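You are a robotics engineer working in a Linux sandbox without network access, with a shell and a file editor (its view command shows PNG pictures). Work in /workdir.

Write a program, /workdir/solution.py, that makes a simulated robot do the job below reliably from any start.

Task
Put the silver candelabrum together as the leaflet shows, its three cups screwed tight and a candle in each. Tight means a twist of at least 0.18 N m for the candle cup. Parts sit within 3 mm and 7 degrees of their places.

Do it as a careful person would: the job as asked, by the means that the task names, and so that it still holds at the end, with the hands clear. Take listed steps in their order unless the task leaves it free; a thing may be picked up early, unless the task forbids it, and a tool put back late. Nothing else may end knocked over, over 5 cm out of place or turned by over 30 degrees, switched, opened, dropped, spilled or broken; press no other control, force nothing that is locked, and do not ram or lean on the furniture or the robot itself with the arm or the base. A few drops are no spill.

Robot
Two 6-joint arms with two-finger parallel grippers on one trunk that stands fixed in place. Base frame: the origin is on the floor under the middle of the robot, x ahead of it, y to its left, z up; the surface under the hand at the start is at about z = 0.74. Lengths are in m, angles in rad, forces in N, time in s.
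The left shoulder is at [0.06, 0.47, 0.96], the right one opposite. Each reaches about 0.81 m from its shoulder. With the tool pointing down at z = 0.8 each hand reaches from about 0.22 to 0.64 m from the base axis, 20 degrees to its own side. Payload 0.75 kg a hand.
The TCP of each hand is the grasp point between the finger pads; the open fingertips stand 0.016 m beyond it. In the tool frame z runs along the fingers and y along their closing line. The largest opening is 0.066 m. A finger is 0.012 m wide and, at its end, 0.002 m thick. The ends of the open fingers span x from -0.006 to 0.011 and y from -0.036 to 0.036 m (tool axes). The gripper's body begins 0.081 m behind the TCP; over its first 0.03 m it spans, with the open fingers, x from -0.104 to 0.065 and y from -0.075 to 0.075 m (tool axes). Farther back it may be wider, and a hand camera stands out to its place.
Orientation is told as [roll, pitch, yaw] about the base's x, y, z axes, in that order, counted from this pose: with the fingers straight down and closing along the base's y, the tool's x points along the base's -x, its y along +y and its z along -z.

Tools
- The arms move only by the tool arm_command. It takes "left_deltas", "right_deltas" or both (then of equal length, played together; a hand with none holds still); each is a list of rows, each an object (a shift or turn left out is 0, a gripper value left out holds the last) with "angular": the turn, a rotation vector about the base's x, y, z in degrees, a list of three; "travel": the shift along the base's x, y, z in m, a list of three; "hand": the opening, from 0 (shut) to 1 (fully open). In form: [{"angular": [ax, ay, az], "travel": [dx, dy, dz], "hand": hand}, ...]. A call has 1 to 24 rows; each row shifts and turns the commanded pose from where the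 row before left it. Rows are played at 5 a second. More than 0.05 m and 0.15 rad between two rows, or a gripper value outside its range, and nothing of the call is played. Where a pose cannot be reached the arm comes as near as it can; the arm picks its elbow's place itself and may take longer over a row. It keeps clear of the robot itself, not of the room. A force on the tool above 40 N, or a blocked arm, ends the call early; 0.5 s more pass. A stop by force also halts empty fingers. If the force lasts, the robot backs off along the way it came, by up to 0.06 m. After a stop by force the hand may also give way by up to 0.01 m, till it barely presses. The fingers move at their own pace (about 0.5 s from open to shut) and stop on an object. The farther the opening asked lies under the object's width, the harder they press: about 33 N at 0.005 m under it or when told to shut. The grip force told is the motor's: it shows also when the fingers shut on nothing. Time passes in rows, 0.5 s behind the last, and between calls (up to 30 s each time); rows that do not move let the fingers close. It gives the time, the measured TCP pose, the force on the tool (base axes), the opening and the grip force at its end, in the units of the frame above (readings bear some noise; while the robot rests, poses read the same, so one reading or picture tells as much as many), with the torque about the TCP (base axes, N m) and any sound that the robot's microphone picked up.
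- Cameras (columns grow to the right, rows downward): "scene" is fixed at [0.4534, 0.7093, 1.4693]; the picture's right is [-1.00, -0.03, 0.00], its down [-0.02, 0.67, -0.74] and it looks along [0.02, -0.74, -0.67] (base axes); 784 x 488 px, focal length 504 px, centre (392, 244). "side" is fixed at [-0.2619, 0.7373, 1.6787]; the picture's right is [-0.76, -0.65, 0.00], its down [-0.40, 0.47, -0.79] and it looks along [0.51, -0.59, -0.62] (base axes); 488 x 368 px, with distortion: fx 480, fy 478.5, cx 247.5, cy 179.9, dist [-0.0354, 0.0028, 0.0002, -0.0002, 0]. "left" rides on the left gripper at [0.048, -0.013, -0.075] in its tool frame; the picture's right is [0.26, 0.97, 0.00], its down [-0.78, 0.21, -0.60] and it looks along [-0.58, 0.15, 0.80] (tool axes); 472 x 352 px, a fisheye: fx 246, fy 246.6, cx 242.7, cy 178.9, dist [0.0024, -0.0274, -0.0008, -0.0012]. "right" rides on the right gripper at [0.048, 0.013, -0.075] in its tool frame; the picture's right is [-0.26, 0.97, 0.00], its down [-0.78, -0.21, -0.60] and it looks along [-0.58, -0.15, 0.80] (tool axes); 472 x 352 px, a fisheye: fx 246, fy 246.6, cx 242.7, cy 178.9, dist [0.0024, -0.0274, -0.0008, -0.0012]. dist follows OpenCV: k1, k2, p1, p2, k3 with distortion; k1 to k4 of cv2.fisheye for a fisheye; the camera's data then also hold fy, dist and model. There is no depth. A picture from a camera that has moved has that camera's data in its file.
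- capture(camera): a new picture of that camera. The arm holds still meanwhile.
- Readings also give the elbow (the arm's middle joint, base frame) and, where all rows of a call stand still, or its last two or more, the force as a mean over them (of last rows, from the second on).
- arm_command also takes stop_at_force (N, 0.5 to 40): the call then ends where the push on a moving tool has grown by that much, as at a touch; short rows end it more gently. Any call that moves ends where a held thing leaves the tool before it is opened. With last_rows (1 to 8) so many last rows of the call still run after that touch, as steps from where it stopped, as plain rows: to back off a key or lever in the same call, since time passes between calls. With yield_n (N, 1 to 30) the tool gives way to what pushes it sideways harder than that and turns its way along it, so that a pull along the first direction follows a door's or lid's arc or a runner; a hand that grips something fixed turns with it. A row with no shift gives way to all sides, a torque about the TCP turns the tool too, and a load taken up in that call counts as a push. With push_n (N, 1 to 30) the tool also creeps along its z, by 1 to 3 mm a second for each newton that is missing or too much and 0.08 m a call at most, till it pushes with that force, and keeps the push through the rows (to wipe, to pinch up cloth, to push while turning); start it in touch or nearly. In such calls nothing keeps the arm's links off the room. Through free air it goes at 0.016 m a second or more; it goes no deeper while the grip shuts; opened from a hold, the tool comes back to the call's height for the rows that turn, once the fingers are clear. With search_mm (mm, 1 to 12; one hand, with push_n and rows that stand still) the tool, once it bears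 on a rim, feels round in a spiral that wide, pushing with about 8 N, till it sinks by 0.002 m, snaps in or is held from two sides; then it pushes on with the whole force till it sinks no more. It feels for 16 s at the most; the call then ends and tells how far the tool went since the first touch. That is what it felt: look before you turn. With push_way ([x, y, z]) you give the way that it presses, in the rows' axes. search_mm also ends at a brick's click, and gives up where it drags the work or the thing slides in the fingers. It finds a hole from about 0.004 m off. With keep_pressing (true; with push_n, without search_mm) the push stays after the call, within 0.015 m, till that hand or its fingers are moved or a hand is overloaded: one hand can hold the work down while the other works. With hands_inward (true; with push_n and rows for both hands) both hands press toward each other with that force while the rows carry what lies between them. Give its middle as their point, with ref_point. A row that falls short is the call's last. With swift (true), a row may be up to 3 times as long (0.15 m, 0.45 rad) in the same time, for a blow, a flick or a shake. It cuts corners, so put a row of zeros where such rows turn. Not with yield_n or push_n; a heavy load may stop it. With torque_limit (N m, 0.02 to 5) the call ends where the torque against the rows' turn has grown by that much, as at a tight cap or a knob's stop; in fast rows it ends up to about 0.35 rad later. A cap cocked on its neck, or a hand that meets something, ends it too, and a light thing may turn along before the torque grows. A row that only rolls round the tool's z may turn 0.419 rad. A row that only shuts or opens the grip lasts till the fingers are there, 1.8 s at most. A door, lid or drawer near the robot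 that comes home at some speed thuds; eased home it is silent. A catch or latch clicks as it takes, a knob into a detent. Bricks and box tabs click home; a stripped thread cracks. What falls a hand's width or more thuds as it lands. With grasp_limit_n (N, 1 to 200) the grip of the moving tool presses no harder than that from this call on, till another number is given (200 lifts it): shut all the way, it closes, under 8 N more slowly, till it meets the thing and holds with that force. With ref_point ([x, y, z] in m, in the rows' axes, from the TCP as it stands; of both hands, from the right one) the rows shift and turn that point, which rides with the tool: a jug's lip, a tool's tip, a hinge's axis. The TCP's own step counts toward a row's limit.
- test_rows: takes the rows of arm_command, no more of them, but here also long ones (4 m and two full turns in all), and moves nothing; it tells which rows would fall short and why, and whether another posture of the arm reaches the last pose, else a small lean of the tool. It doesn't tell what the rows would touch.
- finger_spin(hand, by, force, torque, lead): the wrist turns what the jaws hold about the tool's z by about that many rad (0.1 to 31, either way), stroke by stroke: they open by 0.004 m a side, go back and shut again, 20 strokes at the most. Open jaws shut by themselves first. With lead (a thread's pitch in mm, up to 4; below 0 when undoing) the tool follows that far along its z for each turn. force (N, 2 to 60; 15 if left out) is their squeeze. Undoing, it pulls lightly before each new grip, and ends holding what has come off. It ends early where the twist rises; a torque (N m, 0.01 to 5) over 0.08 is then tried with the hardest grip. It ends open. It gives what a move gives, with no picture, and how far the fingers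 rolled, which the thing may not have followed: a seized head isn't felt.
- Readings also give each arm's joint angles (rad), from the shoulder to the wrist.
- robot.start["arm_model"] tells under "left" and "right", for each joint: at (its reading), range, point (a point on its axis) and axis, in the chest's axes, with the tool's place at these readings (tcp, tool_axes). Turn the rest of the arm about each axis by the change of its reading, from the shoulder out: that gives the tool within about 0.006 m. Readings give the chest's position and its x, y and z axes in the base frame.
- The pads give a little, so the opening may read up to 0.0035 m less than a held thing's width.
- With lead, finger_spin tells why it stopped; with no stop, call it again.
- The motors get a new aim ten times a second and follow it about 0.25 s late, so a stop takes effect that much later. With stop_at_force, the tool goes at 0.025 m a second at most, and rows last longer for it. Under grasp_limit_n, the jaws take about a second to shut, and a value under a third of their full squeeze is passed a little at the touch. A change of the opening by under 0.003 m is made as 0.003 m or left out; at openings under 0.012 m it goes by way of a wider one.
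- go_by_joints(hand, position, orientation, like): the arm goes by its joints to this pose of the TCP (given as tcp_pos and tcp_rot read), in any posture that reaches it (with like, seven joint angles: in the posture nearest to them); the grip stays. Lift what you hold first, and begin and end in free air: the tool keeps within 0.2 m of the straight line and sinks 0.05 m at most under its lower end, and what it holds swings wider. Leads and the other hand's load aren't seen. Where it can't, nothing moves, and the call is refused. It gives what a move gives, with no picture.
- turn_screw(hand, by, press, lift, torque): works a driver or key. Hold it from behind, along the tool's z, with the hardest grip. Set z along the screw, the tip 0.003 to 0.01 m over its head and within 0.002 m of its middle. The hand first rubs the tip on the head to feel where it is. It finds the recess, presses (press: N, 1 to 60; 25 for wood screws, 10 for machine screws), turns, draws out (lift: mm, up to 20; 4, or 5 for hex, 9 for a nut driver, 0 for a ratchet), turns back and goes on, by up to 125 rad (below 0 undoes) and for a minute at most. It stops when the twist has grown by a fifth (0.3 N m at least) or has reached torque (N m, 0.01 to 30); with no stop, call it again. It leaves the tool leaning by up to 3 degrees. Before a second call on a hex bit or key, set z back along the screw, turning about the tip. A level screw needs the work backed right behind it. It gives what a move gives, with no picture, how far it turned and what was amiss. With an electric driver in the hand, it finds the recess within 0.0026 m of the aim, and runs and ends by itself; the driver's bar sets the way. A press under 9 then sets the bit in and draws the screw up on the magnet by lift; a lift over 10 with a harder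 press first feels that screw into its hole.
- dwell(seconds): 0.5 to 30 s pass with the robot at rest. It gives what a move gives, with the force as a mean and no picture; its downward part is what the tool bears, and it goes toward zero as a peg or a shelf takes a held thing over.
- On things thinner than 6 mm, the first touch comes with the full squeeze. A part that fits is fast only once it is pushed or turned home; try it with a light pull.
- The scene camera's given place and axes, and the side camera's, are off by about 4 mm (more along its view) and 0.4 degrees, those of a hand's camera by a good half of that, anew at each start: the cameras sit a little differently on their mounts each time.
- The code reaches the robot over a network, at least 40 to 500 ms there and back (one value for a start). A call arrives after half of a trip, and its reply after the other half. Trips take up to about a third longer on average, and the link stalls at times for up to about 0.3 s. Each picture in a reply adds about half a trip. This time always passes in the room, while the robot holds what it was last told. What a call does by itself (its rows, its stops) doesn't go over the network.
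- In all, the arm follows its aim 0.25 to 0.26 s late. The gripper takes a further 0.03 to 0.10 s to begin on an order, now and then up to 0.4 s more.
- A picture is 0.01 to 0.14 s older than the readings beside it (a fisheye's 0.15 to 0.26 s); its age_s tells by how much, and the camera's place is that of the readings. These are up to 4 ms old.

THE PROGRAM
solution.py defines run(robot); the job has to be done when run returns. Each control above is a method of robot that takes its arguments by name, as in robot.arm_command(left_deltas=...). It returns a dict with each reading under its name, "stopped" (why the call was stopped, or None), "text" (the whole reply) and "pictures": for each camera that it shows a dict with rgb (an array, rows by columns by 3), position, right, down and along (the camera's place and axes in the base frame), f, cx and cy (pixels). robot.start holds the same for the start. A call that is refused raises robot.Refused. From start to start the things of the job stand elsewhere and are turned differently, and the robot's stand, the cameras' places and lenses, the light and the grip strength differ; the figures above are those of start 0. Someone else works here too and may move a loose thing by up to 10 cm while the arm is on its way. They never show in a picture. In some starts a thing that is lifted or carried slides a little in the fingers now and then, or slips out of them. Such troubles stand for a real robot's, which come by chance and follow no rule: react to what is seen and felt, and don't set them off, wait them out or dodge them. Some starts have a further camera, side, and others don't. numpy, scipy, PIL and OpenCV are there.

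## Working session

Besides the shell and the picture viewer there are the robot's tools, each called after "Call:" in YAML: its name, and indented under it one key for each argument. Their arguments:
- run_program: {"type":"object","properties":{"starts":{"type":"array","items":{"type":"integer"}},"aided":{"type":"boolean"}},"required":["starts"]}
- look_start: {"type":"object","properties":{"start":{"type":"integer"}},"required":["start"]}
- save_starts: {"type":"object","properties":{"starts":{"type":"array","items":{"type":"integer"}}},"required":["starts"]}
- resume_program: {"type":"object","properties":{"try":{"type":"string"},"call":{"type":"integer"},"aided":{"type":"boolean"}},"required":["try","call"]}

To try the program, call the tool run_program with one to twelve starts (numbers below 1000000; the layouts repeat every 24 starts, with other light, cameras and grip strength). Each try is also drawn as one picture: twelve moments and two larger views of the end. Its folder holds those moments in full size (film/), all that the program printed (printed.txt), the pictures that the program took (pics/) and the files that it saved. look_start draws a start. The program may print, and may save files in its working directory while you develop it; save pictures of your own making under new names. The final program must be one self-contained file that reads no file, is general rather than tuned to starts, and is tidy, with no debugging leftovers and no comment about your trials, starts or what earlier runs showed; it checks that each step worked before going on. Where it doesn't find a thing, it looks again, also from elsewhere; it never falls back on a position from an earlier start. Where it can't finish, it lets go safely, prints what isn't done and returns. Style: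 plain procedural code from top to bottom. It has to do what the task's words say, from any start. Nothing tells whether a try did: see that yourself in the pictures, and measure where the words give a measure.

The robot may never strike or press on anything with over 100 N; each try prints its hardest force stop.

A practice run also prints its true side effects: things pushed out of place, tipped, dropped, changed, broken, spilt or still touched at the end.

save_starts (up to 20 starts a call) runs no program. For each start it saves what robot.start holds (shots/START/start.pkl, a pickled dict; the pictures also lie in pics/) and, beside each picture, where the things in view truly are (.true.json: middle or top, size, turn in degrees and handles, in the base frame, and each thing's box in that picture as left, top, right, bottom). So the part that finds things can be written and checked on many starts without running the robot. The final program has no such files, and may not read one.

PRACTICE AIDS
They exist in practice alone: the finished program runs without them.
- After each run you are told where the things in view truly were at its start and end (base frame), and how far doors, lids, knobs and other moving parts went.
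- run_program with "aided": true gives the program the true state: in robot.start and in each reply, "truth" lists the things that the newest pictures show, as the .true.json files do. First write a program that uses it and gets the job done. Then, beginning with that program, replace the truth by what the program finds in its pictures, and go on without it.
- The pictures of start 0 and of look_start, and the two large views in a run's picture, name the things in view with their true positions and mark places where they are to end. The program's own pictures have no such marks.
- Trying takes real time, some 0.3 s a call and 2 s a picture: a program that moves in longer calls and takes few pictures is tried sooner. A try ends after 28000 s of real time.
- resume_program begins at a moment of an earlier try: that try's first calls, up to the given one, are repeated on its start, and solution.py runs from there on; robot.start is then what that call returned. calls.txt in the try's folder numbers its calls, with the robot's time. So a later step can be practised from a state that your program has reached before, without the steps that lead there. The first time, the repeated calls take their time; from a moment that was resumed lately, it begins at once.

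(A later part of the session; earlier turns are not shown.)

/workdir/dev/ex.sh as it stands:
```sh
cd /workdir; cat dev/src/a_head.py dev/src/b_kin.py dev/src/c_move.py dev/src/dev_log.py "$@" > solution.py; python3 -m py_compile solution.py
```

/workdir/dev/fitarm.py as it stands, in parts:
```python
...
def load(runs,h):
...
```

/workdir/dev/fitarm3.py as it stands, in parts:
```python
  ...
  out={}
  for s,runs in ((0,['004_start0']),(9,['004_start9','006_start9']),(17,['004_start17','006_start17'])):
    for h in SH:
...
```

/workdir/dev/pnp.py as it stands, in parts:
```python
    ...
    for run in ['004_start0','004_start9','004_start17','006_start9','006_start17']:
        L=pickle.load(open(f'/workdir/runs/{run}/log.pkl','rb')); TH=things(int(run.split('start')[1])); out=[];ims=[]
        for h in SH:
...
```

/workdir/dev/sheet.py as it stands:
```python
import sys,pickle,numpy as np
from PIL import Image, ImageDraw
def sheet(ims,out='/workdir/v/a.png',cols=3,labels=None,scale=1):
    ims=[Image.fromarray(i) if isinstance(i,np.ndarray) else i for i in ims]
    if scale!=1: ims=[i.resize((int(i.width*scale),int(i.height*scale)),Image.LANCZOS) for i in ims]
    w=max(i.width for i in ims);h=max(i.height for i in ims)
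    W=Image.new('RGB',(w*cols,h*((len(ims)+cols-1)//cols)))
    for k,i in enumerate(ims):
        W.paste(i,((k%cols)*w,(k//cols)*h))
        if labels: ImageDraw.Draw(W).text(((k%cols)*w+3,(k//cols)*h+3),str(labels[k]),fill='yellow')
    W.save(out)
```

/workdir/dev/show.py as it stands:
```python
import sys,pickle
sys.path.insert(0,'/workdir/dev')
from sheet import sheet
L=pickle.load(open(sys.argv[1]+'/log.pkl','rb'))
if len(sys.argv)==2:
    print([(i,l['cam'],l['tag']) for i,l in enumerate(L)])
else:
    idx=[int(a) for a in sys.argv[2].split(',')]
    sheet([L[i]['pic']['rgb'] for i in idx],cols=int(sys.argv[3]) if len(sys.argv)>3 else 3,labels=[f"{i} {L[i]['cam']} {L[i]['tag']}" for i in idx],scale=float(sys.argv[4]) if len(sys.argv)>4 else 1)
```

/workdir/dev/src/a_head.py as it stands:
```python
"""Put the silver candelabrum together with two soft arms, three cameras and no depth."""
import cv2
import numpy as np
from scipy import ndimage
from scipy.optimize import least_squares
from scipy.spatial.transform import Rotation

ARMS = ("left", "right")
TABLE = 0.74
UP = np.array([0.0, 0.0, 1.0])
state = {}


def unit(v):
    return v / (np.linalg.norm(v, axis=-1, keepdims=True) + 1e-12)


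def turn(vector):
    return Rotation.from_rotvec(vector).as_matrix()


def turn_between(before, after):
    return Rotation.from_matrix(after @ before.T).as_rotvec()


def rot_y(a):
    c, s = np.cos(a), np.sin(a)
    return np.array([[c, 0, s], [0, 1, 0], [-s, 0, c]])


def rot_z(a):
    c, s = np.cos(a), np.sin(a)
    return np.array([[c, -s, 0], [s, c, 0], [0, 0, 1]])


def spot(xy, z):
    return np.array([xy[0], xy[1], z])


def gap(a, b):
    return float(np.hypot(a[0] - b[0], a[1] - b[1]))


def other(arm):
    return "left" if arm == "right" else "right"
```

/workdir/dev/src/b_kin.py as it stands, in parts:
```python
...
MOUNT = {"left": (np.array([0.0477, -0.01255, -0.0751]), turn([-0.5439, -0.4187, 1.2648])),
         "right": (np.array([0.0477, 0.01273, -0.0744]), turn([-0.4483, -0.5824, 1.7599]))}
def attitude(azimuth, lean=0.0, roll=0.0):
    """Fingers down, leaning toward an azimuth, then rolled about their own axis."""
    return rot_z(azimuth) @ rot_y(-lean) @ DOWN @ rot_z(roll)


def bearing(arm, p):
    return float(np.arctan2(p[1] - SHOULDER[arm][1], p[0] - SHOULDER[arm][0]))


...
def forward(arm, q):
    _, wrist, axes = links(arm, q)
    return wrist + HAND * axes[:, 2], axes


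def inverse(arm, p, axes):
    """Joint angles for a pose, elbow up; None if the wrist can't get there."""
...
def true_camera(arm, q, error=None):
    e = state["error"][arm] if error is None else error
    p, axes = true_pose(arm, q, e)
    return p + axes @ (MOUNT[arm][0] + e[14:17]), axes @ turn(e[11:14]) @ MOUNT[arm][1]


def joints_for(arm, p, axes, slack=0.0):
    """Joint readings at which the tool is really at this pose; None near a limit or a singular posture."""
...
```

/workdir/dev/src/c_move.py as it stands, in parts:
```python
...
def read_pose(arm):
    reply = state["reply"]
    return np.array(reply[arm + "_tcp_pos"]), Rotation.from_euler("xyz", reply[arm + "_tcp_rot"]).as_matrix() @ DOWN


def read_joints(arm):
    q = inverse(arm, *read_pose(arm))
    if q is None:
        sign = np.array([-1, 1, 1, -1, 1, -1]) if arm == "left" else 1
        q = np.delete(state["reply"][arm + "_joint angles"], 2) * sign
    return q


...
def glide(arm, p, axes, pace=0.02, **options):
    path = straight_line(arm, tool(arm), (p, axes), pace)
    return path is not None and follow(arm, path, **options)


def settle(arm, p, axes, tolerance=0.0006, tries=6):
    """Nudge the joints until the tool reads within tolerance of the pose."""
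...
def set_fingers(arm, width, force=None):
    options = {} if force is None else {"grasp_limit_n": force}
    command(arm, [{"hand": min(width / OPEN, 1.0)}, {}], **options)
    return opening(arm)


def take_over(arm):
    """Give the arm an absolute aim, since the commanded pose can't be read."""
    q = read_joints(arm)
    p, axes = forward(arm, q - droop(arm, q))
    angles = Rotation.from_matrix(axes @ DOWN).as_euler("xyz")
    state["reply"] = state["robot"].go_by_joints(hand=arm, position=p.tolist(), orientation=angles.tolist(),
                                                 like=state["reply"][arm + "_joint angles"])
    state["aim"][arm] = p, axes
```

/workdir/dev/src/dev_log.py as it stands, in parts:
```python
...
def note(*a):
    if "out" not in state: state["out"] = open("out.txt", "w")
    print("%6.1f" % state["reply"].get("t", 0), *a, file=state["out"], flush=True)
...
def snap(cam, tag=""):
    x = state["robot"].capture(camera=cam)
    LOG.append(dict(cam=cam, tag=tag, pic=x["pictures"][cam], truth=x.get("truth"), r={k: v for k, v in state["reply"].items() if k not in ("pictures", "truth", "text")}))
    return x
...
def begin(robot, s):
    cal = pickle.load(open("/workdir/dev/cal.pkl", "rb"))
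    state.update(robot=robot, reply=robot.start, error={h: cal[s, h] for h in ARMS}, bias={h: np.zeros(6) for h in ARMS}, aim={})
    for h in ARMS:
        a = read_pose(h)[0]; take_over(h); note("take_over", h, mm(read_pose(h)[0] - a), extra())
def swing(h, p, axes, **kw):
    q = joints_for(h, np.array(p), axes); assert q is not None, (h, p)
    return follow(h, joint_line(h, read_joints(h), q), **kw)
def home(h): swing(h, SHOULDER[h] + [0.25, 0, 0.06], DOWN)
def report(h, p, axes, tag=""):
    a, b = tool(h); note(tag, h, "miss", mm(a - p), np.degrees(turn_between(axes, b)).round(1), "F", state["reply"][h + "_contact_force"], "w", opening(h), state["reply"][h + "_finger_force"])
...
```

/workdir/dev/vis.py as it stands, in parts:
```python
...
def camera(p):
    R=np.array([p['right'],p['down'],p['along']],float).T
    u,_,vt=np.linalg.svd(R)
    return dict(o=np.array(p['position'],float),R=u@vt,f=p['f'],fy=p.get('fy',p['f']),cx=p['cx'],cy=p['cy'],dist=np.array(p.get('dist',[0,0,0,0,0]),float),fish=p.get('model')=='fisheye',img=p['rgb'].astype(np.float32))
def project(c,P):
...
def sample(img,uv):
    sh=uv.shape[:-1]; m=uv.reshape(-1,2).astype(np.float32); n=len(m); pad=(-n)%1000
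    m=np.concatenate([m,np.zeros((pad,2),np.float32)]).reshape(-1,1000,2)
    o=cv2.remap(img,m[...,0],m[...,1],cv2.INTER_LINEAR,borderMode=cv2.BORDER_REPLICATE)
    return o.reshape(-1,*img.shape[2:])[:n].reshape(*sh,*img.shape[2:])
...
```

View /workdir/v/a.png

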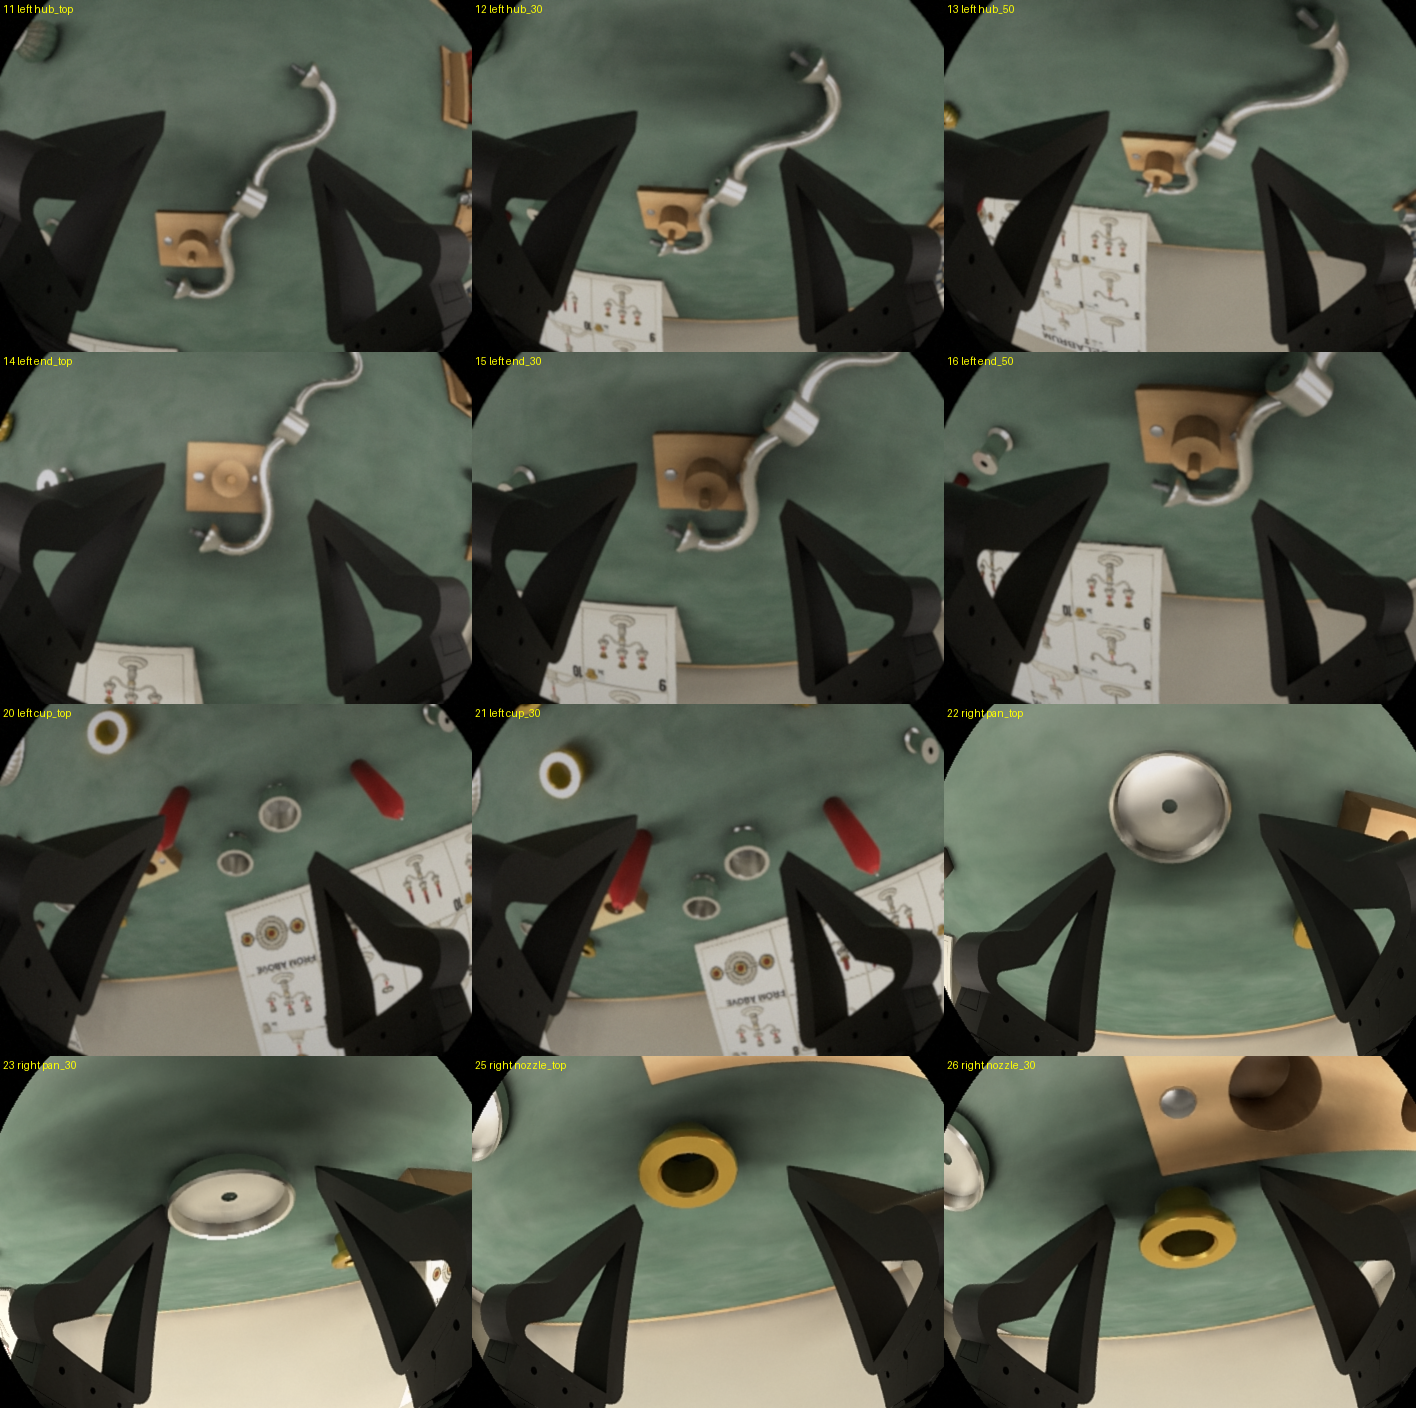

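```bash
cd /workdir && cat > dev/lib.py <<'EOF'
import sys,pickle,json,glob
sys.path.insert(0,'/workdir/dev')
for f in ('a_head','b_kin','c_move'): exec(open(f'/workdir/dev/src/{f}.py').read())
import vis
from sheet import sheet
np.set_printoptions(precision=4, suppress=True, linewidth=200)
CAL=pickle.load(open('/workdir/dev/cal.pkl','rb'))
def truecam(l,s):
    c=vis.camera(l['pic']); h=l['cam']
    if h in ARMS:
        state['reply']=l['r']; q=read_joints(h); c['o'],c['R']=true_camera(h,q,CAL[s,h]); c['q']=q
    return c
def ortho(c,o,u,v,nu,nv,res):
    a,b=np.meshgrid((np.arange(nu)-nu/2+.5)*res,(nv/2-.5-np.arange(nv))*res)
    P=o+a[...,None]*u+b[...,None]*v
    return np.clip(vis.sample(c['img'],vis.project(c,P)),0,255).astype(np.uint8)
def grid(im,res,step=0.01):
    im=im.copy(); nv,nu=im.shape[:2]; k=step/res
    for i in range(-40,41):
        for j in range(-40,41):
            x,y=int(round(nu/2+i*k)),int(round(nv/2+j*k))
            if 0<=x<nu and 0<=y<nv: cv2.circle(im,(x,y),2 if i%5==0 and j%5==0 else 1,(255,0,255) if i and j else (0,255,255),-1)
    return im
EOF
python3 - <<'EOF'
exec(open('/workdir/dev/lib.py').read())
L=pickle.load(open('runs/005_start9/log.pkl','rb'))
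print([t for t in L[11]['truth'] if 'branch' in t['name']])
a=np.radians(153); u=np.array([np.cos(a),np.sin(a),0]); v=np.cross(UP,u); o=np.array([.51,.423,.7525])
ims=[grid(ortho(truecam(L[i],9),o,u,v,1300,400,0.0002),0.0002) for i in (11,17,14)]
sheet(ims,cols=1)
EOF
```

```text
[{'name': 'silver branch', 'centre': [0.51, 0.423, 0.753], 'size': [0.224, 0.025, 0.051], 'yaw': 153.0, 'tilt': 90, 'foot_top_z': [0.74, 0.765]}]
```

View /workdir/v/a.png

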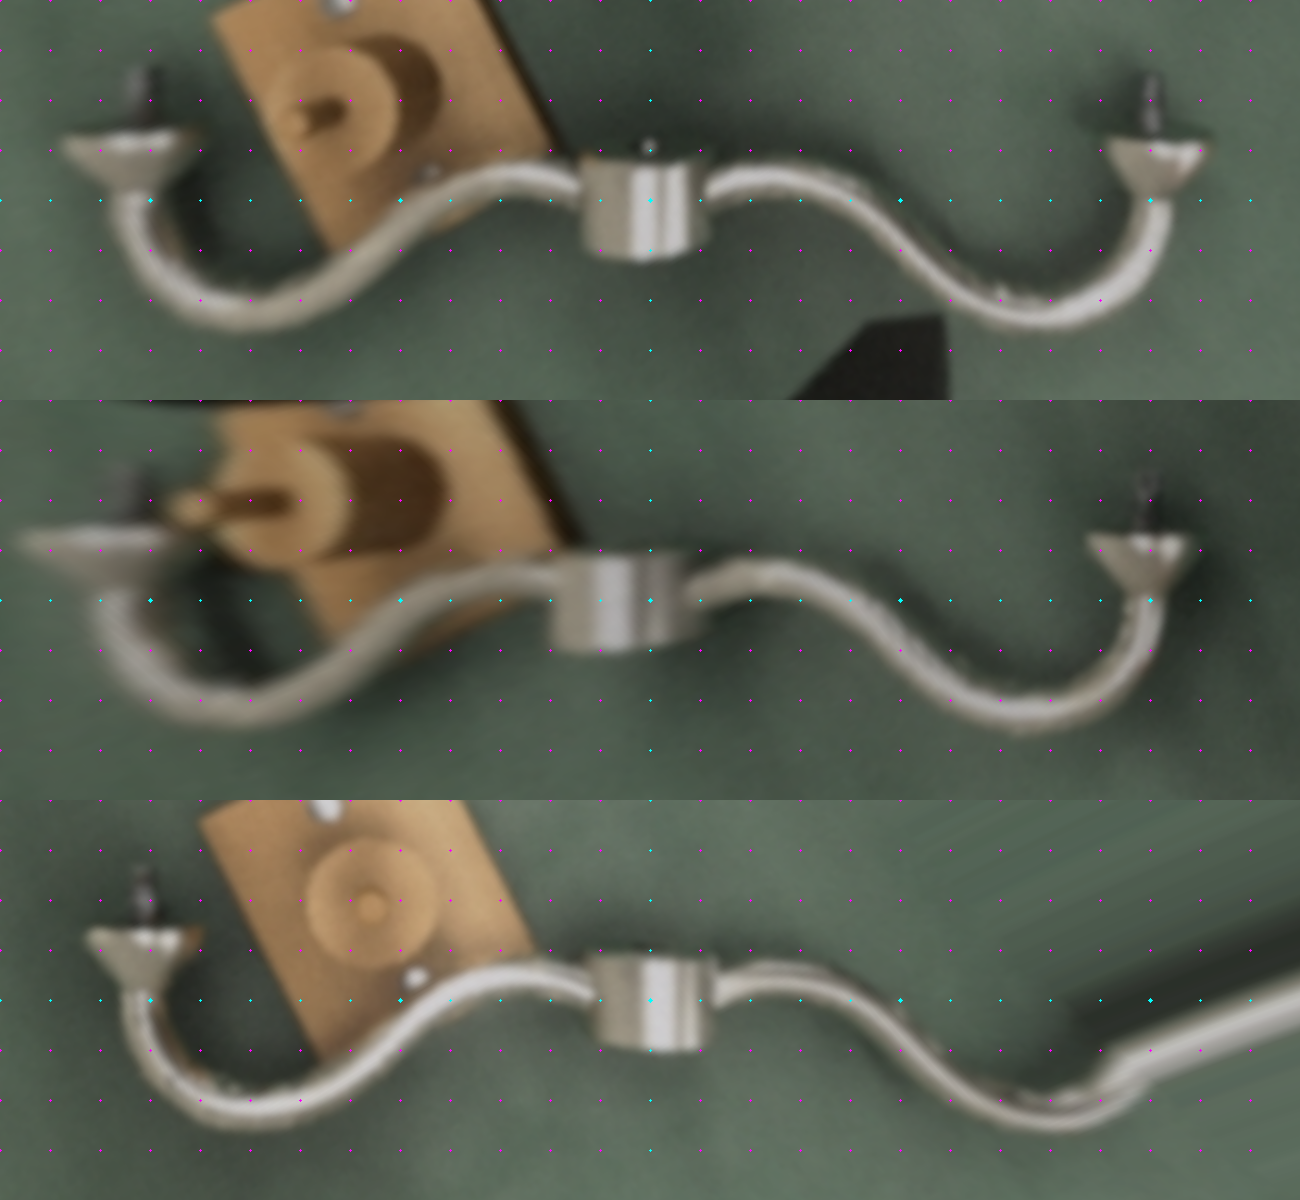

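```bash
cd /workdir && python3 - <<'EOF'
exec(open('/workdir/dev/lib.py').read())
ims=[]
for s,run in ((9,'006_start9'),(17,'006_start17'),(0,'004_start0')):
    L=[l for l in pickle.load(open(f'runs/{run}/log.pkl','rb')) if l.get('cam') in ARMS]
    print(run,len(L),[ (l['cam'][0],)+tuple(np.round(l['pic']['position'],2)) for l in L][:40:4])
    Ls=[l for l in L if l['cam']=='left']
    for l in (Ls[1],Ls[3],Ls[6]):
        c=truecam(l,s)
        im=ortho(c,np.array([.42,.25,.74]),np.array([0,-1.,0]),np.array([1.,0,0]),440,440,0.001).astype(np.float32)
        g=np.log(im.sum(2)+10); d=cv2.GaussianBlur(g,(0,0),1.5)-cv2.GaussianBlur(g,(0,0),7)
        ims.append(np.repeat(np.clip(128+d*3000,0,255).astype(np.uint8)[...,None],3,2))
sheet(ims,cols=3)
EOF
```

```text
006_start9 60 [('l', np.float64(0.36), np.float64(0.19), np.float64(1.09)), ('l', np.float64(0.45), np.float64(0.2), np.float64(1.08)), ('l', np.float64(0.28), np.float64(0.21), np.float64(1.08)), ('l', np.float64(0.33), np.float64(0.15), np.float64(1.02)), ('l', np.float64(0.49), np.float64(0.18), np.float64(1.05)), ('l', np.float64(0.3), np.float64(0.24), np.float64(1.04)), ('l', np.float64(0.36), np.float64(0.27), np.float64(1.04)), ('l', np.float64(0.45), np.float64(0.42), np.float64(1.05)), ('r', np.float64(0.4), np.float64(-0.24), np.float64(1.06)), ('r', np.float64(0.44), np.float64(-0.42), np.float64(1.09))]
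006_start17 60 [('l', np.float64(0.36), np.float64(0.18), np.float64(1.09)), ('l', np.float64(0.45), np.float64(0.19), np.float64(1.08)), ('l', np.float64(0.28), np.float64(0.2), np.float64(1.08)), ('l', np.float64(0.33), np.float64(0.14), np.float64(1.02)), ('l', np.float64(0.49), np.float64(0.18), np.float64(1.05)), ('l', np.float64(0.3), np.float64(0.23), np.float64(1.04)), ('l', np.float64(0.37), np.float64(0.27), np.float64(1.05)), ('l', np.float64(0.46), np.float64(0.42), np.float64(1.06)), ('r', np.float64(0.4), np.float64(-0.24), np.float64(1.05)), ('r', np.float64(0.44), np.float64(-0.42), np.float64(1.08))]
004_start0 52 [('l', np.float64(0.39), np.float64(0.22), np.float64(1.03)), ('l', np.float64(0.29), np.float64(0.39), np.float64(1.07)), ('l', np.float64(0.29), np.float64(0.1), np.float64(1.09)), ('l', np.float64(0.49), np.float64(0.34), np.float64(1.06)), ('l', np.float64(0.26), np.float64(0.09), np.float64(1.04)), ('l', np.float64(0.41), np.float64(0.09), np.float64(1.03)), ('l', np.float64(0.39), np.float64(0.23), np.float64(1.08)), ('r', np.float64(0.41), np.float64(-0.27), np.float64(1.07)), ('r', np.float64(0.37), np.float64(-0.4), np.float64(1.04)), ('r', np.float64(0.46), np.float64(-0.33), np.float64(1.0))]
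```

View /workdir/v/a.png

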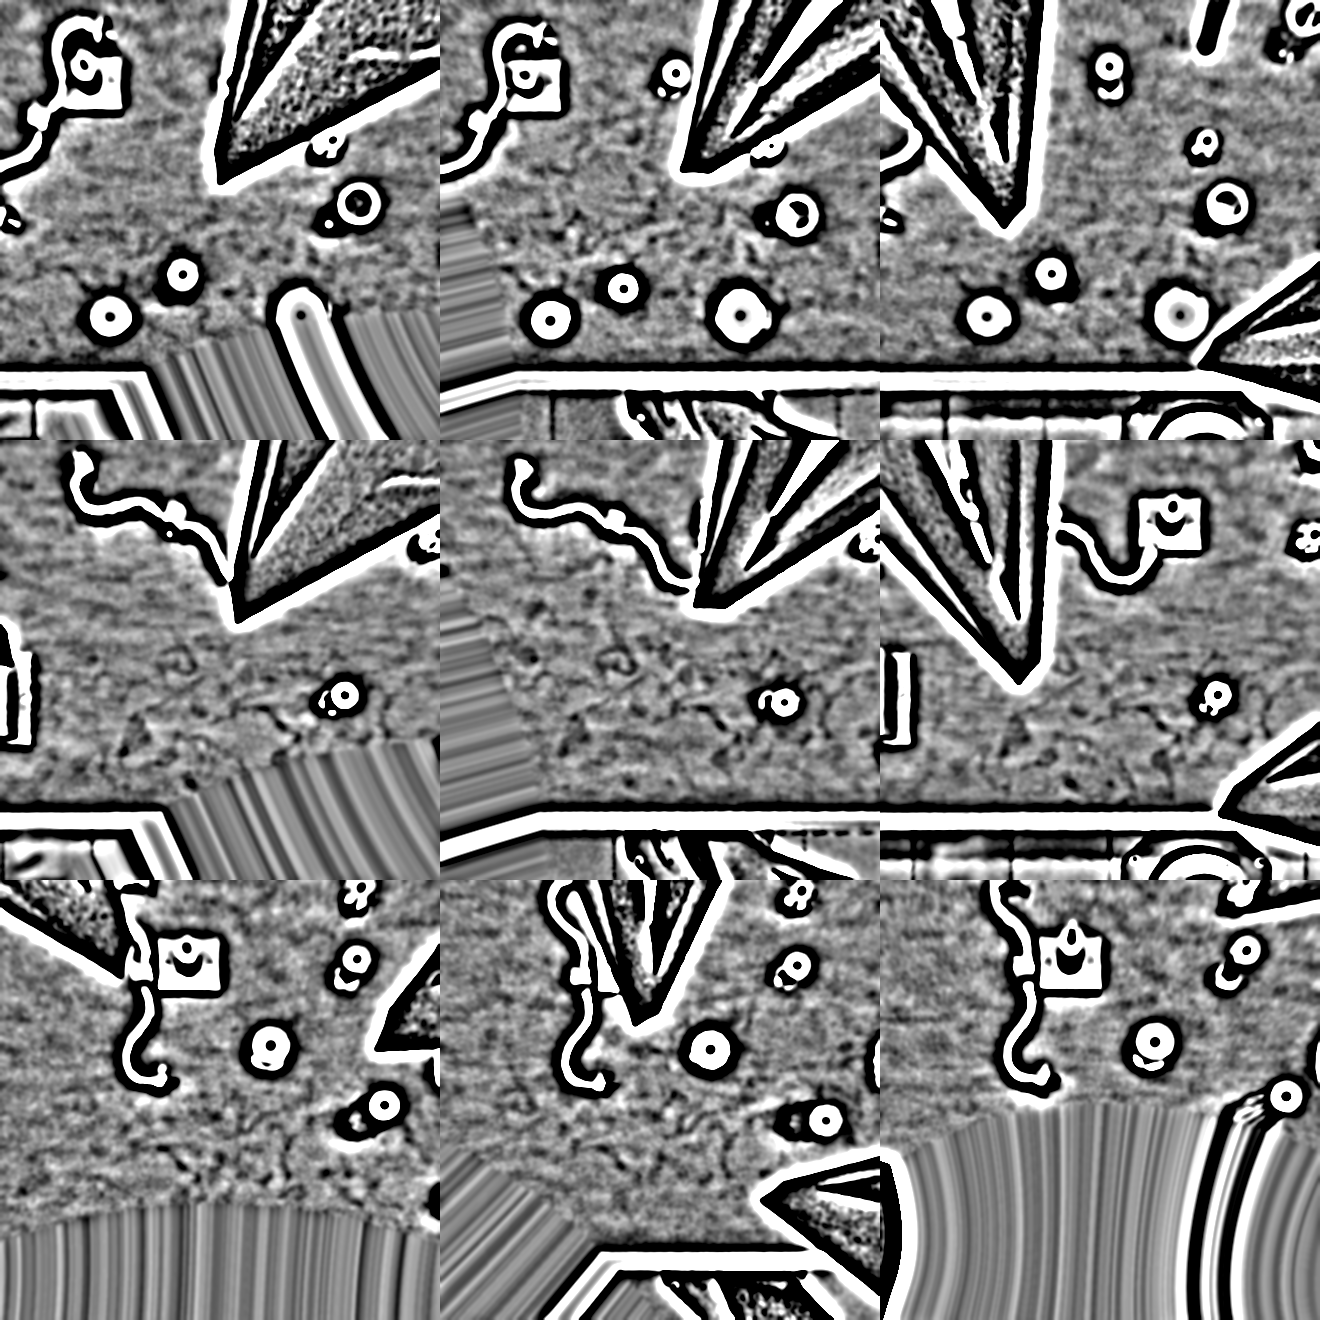

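```bash
cd /workdir && tail -3 runs/008_start9/calls.txt | cut -c1-200; cat > dev/e6.py <<'EOF'

PAD = np.array([0.003, 0, 0.008])
def pick(h, xy, z, axes, width, force=25, pad=PAD):
    p = spot(xy, z) - axes @ pad
    swing(h, spot(p, 0.97), axes, width=width)
    glide(h, p + UP * 0.03, axes); glide(h, p, axes, 0.008); settle(h, p, axes, 0.001, 3); report(h, p, axes, "at"); snap(h, "at")
    set_fingers(h, 0, force); report(h, p, axes, "shut"); snap(h, "shut")
    return p
def show(*names):
    for t in snap("scene")["truth"]:
        if any(n in t["name"] for n in names): note("   ", t["name"], t["centre"], t["yaw"], t["tilt"], t["foot_top_z"])
def main(robot):
    begin(robot, 9)
    F = np.array([0.367, -0.1093]); h = "left"
    A = attitude(np.radians(-27)); pad = np.array([0.003, 0, 0.0205])
    p = pick(h, (0.510, 0.423), 0.7525, A, 0.032, 200, pad)
    glide(h, spot(p, 0.80), A, 0.008); report(h, spot(p, .80), A, "lifted"); snap(h, "lifted")
    glide(h, spot(p, 0.98), A); show("branch")
    swing(h, [0.45, 0.2, 1.0], attitude(np.radians(-100), np.radians(45), np.radians(-60)))
    B = attitude(np.radians(-110), np.radians(90), np.radians(-90)); t = spot(F, 0.9035 + 0.009) - B @ pad
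    swing(h, t + UP * .07, B); note(read_joints(h)); show("branch")
    glide(h, t + UP * .004, B, 0.008); settle(h, t + UP * .004, B, 0.0007, 4); report(h, t + UP * .004, B, "over"); snap(h, "over"); snap("right", "over"); show("branch", "foot")
    for d in (.005, .012, .025, .045):
        glide(h, t - UP * d, B, 0.004, learn=False); report(h, t - UP * d, B, "down %g" % d)
    snap(h, "down"); snap("right", "down"); show("branch", "foot")
    set_fingers(h, 0.023); snap("right", "open"); glide(h, t - UP * .045 - B[:, 2] * 0.04, B, 0.008); snap("right", "out"); show("branch", "foot")
    glide(h, t + UP * .07 - B[:, 2] * 0.04, B)
    swing(h, [0.45, 0.2, 1.0], attitude(np.radians(-100), np.radians(45), np.radians(-60)))
    A = attitude(bearing(h, (.552, .241)), np.radians(25)); gz = 0.013
    p = pick(h, (.552, .241), TABLE + gz, A, 0.045)
    glide(h, spot(p, 0.97), A); snap(h, "lifted")
    B = attitude(bearing(h, F), np.radians(25)); t = spot(F, 0.9035 + gz) - B @ PAD
    if joints_for(h, t + UP * .03, B) is None: note("tight")
    swing(h, t + UP * .025, B)
    for off in [(0, 0), (.0015, 0), (0, .0015), (-.0025, 0), (0, -.0025), (.0025, 0), (0, .0025), (0, 0)]:
        o = t + spot(off, 0)
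        glide(h, o + UP * .015, B, 0.008); glide(h, o + UP * .004, B, 0.004); settle(h, o + UP * .004, B, 0.0006, 4); report(h, o + UP * .004, B, "over %s" % (off,))
        glide(h, o - UP * .012, B, 0.003, learn=False, rest=1); report(h, o - UP * .012, B, "   down"); snap("right", "down")
    glide(h, t - UP * .035, B, 0.004, learn=False); report(h, t - UP * .035, B, "   down")
    set_fingers(h, 0.04); glide(h, t - UP * .035 - B[:, 2] * 0.04, B); glide(h, spot(t - B[:, 2] * 0.04, 0.98), B); show("branch", "foot", "riser")
    home(h)
EOF
bash dev/ex.sh dev/e6.py; python3 - <<'EOF'
exec(open('/workdir/dev/lib.py').read())
state['error']={h:CAL[9,h] for h in ARMS}; r=np.radians; F=np.array([0.367, -0.1093])
h='left'
B = attitude(r(-110), r(90), r(-90)); t = spot(F, 0.9125) - B @ np.array([0.003, 0, 0.0205])
for p,A in [([.51,.423,.773],attitude(r(-27))),([.51,.423,.98],attitude(r(-27))),([0.45, 0.2, 1.0], attitude(r(-100), r(45), r(-60))),(t+UP*.07,B),(t-UP*.045,B),(spot(F,.945),attitude(bearing(h,F),r(25))),(spot(F,.98)-.04*attitude(bearing(h,F),r(25))[:,2],attitude(bearing(h,F),r(25))),([.552,.241,.97],attitude(bearing(h,(.552,.241)),r(25)))]:
    print(joints_for(h,np.array(p),A), inverse(h,np.array(p),A))
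EOF
```

```text
143 226.4 s go_by_joints
144 226.7 s capture
145 232.2 s arm_command
[-0.0855  0.62    1.6646 -0.0421  0.8433  0.3752] [-0.1041  0.6267  1.6521  0.      0.8628  0.3672]
[-0.0844  0.3315  1.3884 -0.0414  1.408   0.3746] [-0.1041  0.3363  1.3806  0.      1.4246  0.3672]
[-0.2875  0.2981  1.5697 -0.8625  1.26    0.647 ] [-0.306   0.3058  1.5585 -0.8231  1.2731  0.6451]
[-0.7558  0.8405  1.1888 -1.8013  1.1764  0.4877] [-0.7699  0.8546  1.1615 -1.7612  1.1932  0.4817]
[-0.7557  1.0794  1.1387 -1.8692  1.2188  0.6837] [-0.7699  1.0941  1.107  -1.8288  1.2345  0.6744]
[-1.072   0.8743  0.6322 -0.0375  1.1849 -0.0009] [-1.0835  0.9009  0.5806  0.      1.2237 -0.    ]
[-1.0722  0.8321  0.4708 -0.0375  1.3885 -0.0008] [-1.0835  0.8706  0.3961 -0.      1.4385  0.    ]
[-0.4184  0.3658  1.4321 -0.0433  0.8931  0.0063] [-0.4356  0.3749  1.4184  0.      0.9119 -0.    ]
```

Call:
resume_program:
  try: "runs/008_start9"
  call: 145
  aided: true

```text
start 9: the program ran to its end; ended at 384 s after 112 calls; force stops 0; side effects: none; picture: runs/009_start9/film.png
truly, at the start (base frame, m): candelabrum foot middle [0.335, -0.169, 0.822], turned -11.0 degrees; reel collar middle [0.322, 0.359, 0.748], turned 144.0 degrees; fluted stem middle [0.355, 0.291, 0.764], turned -178.0 degrees; gilt knop middle [0.488, 0.149, 0.749], turned 62.0 degrees; silver branch middle [0.51, 0.423, 0.753], turned 153.0 degrees; plain riser middle [0.552, 0.241, 0.753], turned -69.0 degrees; drip pan middle [0.321, -0.33, 0.745], turned 173.0 degrees; gilt nozzle middle [0.459, -0.025, 0.751], turned 25.0 degrees; red candle middle [0.457, -0.275, 0.779], turned -109.0 degrees; drip pan middle [0.325, 0.171, 0.745], turned 40.0 degrees; gilt nozzle middle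 [0.384, -0.002, 0.751], turned 57.0 degrees; red candle middle [0.549, -0.016, 0.779], turned 132.0 degrees; drip pan middle [0.588, -0.32, 0.745], turned 113.0 degrees; gilt nozzle middle [0.656, -0.229, 0.751], turned 91.0 degrees; red candle middle [0.593, 0.145, 0.779], turned 178.0 degrees; candle cup middle [0.59, 0.063, 0.758], turned 171.0 degrees
truly, at the end (base frame, m): candelabrum foot middle [0.367, -0.11, 0.822], turned -13.0 degrees; reel collar middle [0.367, -0.11, 0.774], turned 44.0 degrees; fluted stem middle [0.366, -0.11, 0.806], turned -134.0 degrees; gilt knop middle [0.367, -0.11, 0.839], turned -12.0 degrees; silver branch middle [0.447, -0.044, 0.753], turned 131.0 degrees; plain riser middle [0.366, -0.11, 0.861], turned -107.0 degrees; drip pan middle [0.321, -0.33, 0.745], turned 173.0 degrees; gilt nozzle middle [0.493, 0.003, 0.751], turned -3.0 degrees; red candle middle [0.457, -0.275, 0.779], turned -109.0 degrees; drip pan middle [0.325, 0.171, 0.745], turned 40.0 degrees; gilt nozzle middle [0.4, 0.0, 0.756], turned 83.0 degrees; red candle middle [0.549, -0.016, 0.779], turned 132.0 degrees; drip pan middle [0.588, -0.32, 0.745], turned 113.0 degrees; gilt nozzle middle [0.656, -0.229, 0.751], turned 91.0 degrees; red candle middle [0.593, 0.145, 0.779], turned 178.0 degrees; candle cup middle [0.59, 0.063, 0.758], turned 171.0 degrees
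```

```bash
cd /workdir && cut -c1-220 runs/009_start9/out.txt; python3 dev/show.py runs/009_start9
```

```text
 233.2 take_over left [-0.4  0.3 -0.1] []
 234.2 take_over right [ 0.  -0.1  0. ] []
 241.0 at left miss [-0.4  0.7 -0.6] [ 0.1 -0.  -0.1] F [2.0, -0.7, 3.6] w 0.0323 0.2
 242.8 shut left miss [-0.4  0.5 -1. ] [ 0.1 -0.  -0.1] F [3.4, -0.6, 7.4] w 0.0179 21.4
 244.9 lifted left miss [-4.7  0.7 -6.1] [ 0.1  1.1 -0.1] F [-1.8, -1.0, -7.6] w 0.0179 20.9
 248.3     silver branch [0.512, 0.424, 0.959] 153.0 90 [0.945, 0.973]
 254.2 [-0.757   0.8315  1.1942 -1.7932  1.1725  0.4868]
 254.2     silver branch [0.368, -0.108, 0.983] 160.0 0 [0.957, 1.009]
 258.3 over left miss [-0.4 -0.5  0.1] [-0.2 -0.2 -0.1] F [-1.8, -0.2, 1.8] w 0.0179 21.4
 258.3     candelabrum foot [0.367, -0.11, 0.822] -13.0 0 [0.74, 0.903]
 258.3     silver branch [0.368, -0.108, 0.915] 160.0 0 [0.889, 0.941]
 261.1 down 0.005 left miss [ 0.1 -0.3  4.9] [-0.6 -0.1  0.2] F [-7.1, 5.6, 2.8] w 0.0179 20.6
 262.6 down 0.012 left miss [ 0.4 -0.2  8.5] [-1.  -0.  -0.1] F [-9.0, 8.2, 3.9] w 0.0179 21.0
 264.8 down 0.025 left miss [ 2.1 -2.  16.4] [-1.7 -0.3  0.1] F [-8.9, 10.2, 9.2] w 0.0179 20.9
 267.7 down 0.045 left miss [ 3.4 -4.1 29.6] [-3.  -0.7  0.1] F [-10.5, 11.2, 15.4] w 0.0179 21.4
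 267.7     candelabrum foot [0.367, -0.11, 0.814] -13.0 0 [0.732, 0.897]
 267.7     silver branch [0.372, -0.112, 0.897] 159.0 3 [0.869, 0.924]
 272.6     candelabrum foot [0.367, -0.11, 0.822] -13.0 0 [0.74, 0.903]
 272.6     silver branch [0.447, -0.044, 0.753] 131.0 90 [0.74, 0.765]
 285.9 at left miss [-0.5 -0.2  0.9] [-0.  -0.  -0.1] F [-8.9, 3.3, 2.9] w 0.0449 0.0
 287.7 shut left miss [ 0.7 -0.3  1.4] [-0.1 -0.2  0.1] F [-6.3, 2.7, 2.7] w 0.0197 20.8
 301.0 over (0, 0) left miss [-0.  -0.3 -0.5] [ 0.1 -0.1 -0.2] F [1.7, -4.1, -4.2] w 0.0197 21.0
 303.4    down left miss [-1.   0.4 -3.5] [0.3 0.3 0.3] F [-7.6, 15.2, -3.0] w 0.0197 21.2
 311.0 over (0.0015, 0) left miss [ 0.9  0.6 -3.9] [ 0.2 -0.  -0.1] F [10.6, -20.5, 2.4] w 0.0193 20.8
 313.2    down left miss [ 0.8 -1.2 11.7] [-0.7 -0.6 -0.2] F [6.9, -11.4, 5.8] w 0.019 21.0
 320.7 over (0, 0.0015) left miss [-1.2  1.3 -1. ] [ 0.3  0.1 -0.4] F [-6.3, 10.2, -2.1] w 0.019 21.1
 323.1    down left miss [-0.6 -1.4  3. ] [ 0.  -0.3 -0.2] F [2.1, -4.8, 4.3] w 0.019 20.9
 330.4 over (-0.0025, 0) left miss [ 0.6 -0.1 -0.5] [-0.1  0.1 -0.2] F [8.0, -15.8, 2.7] w 0.019 20.3
 332.8    down left miss [ 0.9 -0.  -2.4] [-0.1 -0.3  0.3] F [5.5, -8.2, 2.2] w 0.019 21.1
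 340.3 over (0, -0.0025) left miss [ 0.1  0.1 -4.2] [0.1 0.1 0.2] F [9.6, -18.4, 3.6] w 0.019 21.4
 342.3    down left miss [ 1.5 -1.8 12. ] [-0.6 -0.6 -0. ] F [7.0, -11.5, 2.8] w 0.019 21.5
 349.7 over (0.0025, 0) left miss [ 0.2 -0.3 -4.4] [ 0.  -0.1  0. ] F [11.0, -20.7, 2.2] w 0.019 20.7
 351.7    down left miss [ 1.  -1.3  7.6] [-0.8 -0.6  0.1] F [6.5, -10.0, 8.4] w 0.019 21.2
 359.1 over (0, 0.0025) left miss [ 0.1  0.2 -4.1] [ 0.3 -0.2 -0. ] F [8.3, -14.8, 2.1] w 0.019 21.4
 361.1    down left miss [-0.5 -2.1  1.6] [-0.7 -0.4 -0.2] F [2.3, -7.0, 5.8] w 0.019 20.9
 368.6 over (0, 0) left miss [-1.7  0.6 -3.3] [ 0.5  0.1 -0.1] F [-3.1, 5.2, -4.9] w 0.019 21.6
 370.7    down left miss [-0.2 -0.5 -0.3] [ 0.1 -0.2 -0.4] F [1.6, -3.8, 3.2] w 0.019 21.0
 373.3    down left miss [-0.3 -1.5  6.1] [-0.2 -0.3 -0.2] F [1.1, -3.6, 10.8] w 0.019 20.4
 377.8     candelabrum foot [0.367, -0.11, 0.822] -13.0 0 [0.74, 0.903]
 377.8     silver branch [0.447, -0.044, 0.753] 131.0 90 [0.74, 0.766]
 377.8     plain riser [0.366, -0.11, 0.861] -107.0 0 [0.848, 0.874]
[(0, 'left', 'at'), (1, 'left', 'shut'), (2, 'left', 'lifted'), (3, 'scene', ''), (4, 'scene', ''), (5, 'left', 'over'), (6, 'right', 'over'), (7, 'scene', ''), (8, 'left', 'down'), (9, 'right', 'down'), (10, 'scene', ''), (11, 'right', 'open'), (12, 'right', 'out'), (13, 'scene', ''), (14, 'left', 'at'), (15, 'left', 'shut'), (16, 'left', 'lifted'), (17, 'right', 'down'), (18, 'right', 'down'), (19, 'right', 'down'), (20, 'right', 'down'), (21, 'right', 'down'), (22, 'right', 'down'), (23, 'right', 'down'), (24, 'right', 'down'), (25, 'scene', '')]
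```

```bash
cd /workdir && python3 - <<'EOF'
exec(open('/workdir/dev/lib.py').read())
D=[];E=[];F=[]
for run in ('006_start9','006_start17','008_start9','009_start9'):
  for l in pickle.load(open(f'runs/{run}/log.pkl','rb')):
    h=l.get('cam')
    if h not in ARMS: continue
    state['reply']=r=l['r']; sign=np.array([-1,1,1,-1,1,-1]) if h=='left' else 1
    q=np.delete(r[h+'_joint angles'],2)*sign; pa,Aa=forward(h,q); pb,Ab=read_pose(h)
    c=vis.camera(l['pic']); Ac=c['R']@MOUNT[h][1].T; pc=c['o']-Ac@MOUNT[h][0]
    D.append(np.r_[pa-pb,turn_between(Aa,Ab)]);E.append(np.r_[pa-pc,turn_between(Aa,Ac)]);F.append(np.r_[pb-pc,turn_between(Ab,Ac)])
D,E,F=[np.array(x)*1000 for x in (D,E,F)]
mad=lambda x:1.48*np.median(np.abs(x-np.median(x,0)),0)
d,e,f=mad(D)**2,mad(E)**2,mad(F)**2
print(len(D),'mean',D.mean(0),F.mean(0))
print('joints',np.sqrt(np.abs(d+e-f)/2));print('tcp',np.sqrt(np.abs(d+f-e)/2));print('cam',np.sqrt(np.abs(e+f-d)/2))
print(l['pic']['position'],l['pic']['right'],r['left_tcp_pos'],r['left_tcp_rot'],r['chest position'] if 'chest position' in r else list(r))
EOF
```

```text
166 mean [ 0.3979 -0.0509  0.0079  0.0229  0.0075  0.1704] [ 0.1119 -0.0909 -0.0133  0.723   0.1677 -0.2184]
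joints [0.2369 0.2222 0.3296 1.3704 1.1378 1.0613]
tcp [0.0449 0.3113 0.1043 0.9484 0.6438 0.8729]
cam [0.2503 0.7778 0.1193 1.7578 0.9018 0.147 ]
[0.7542 0.5491 1.6727] [-0.8035  0.5953  0.    ] [0.367, -0.1079, 0.9138] [-0.038, -0.45, -1.059] [0.0001, 0.0001, 0.9599]
```

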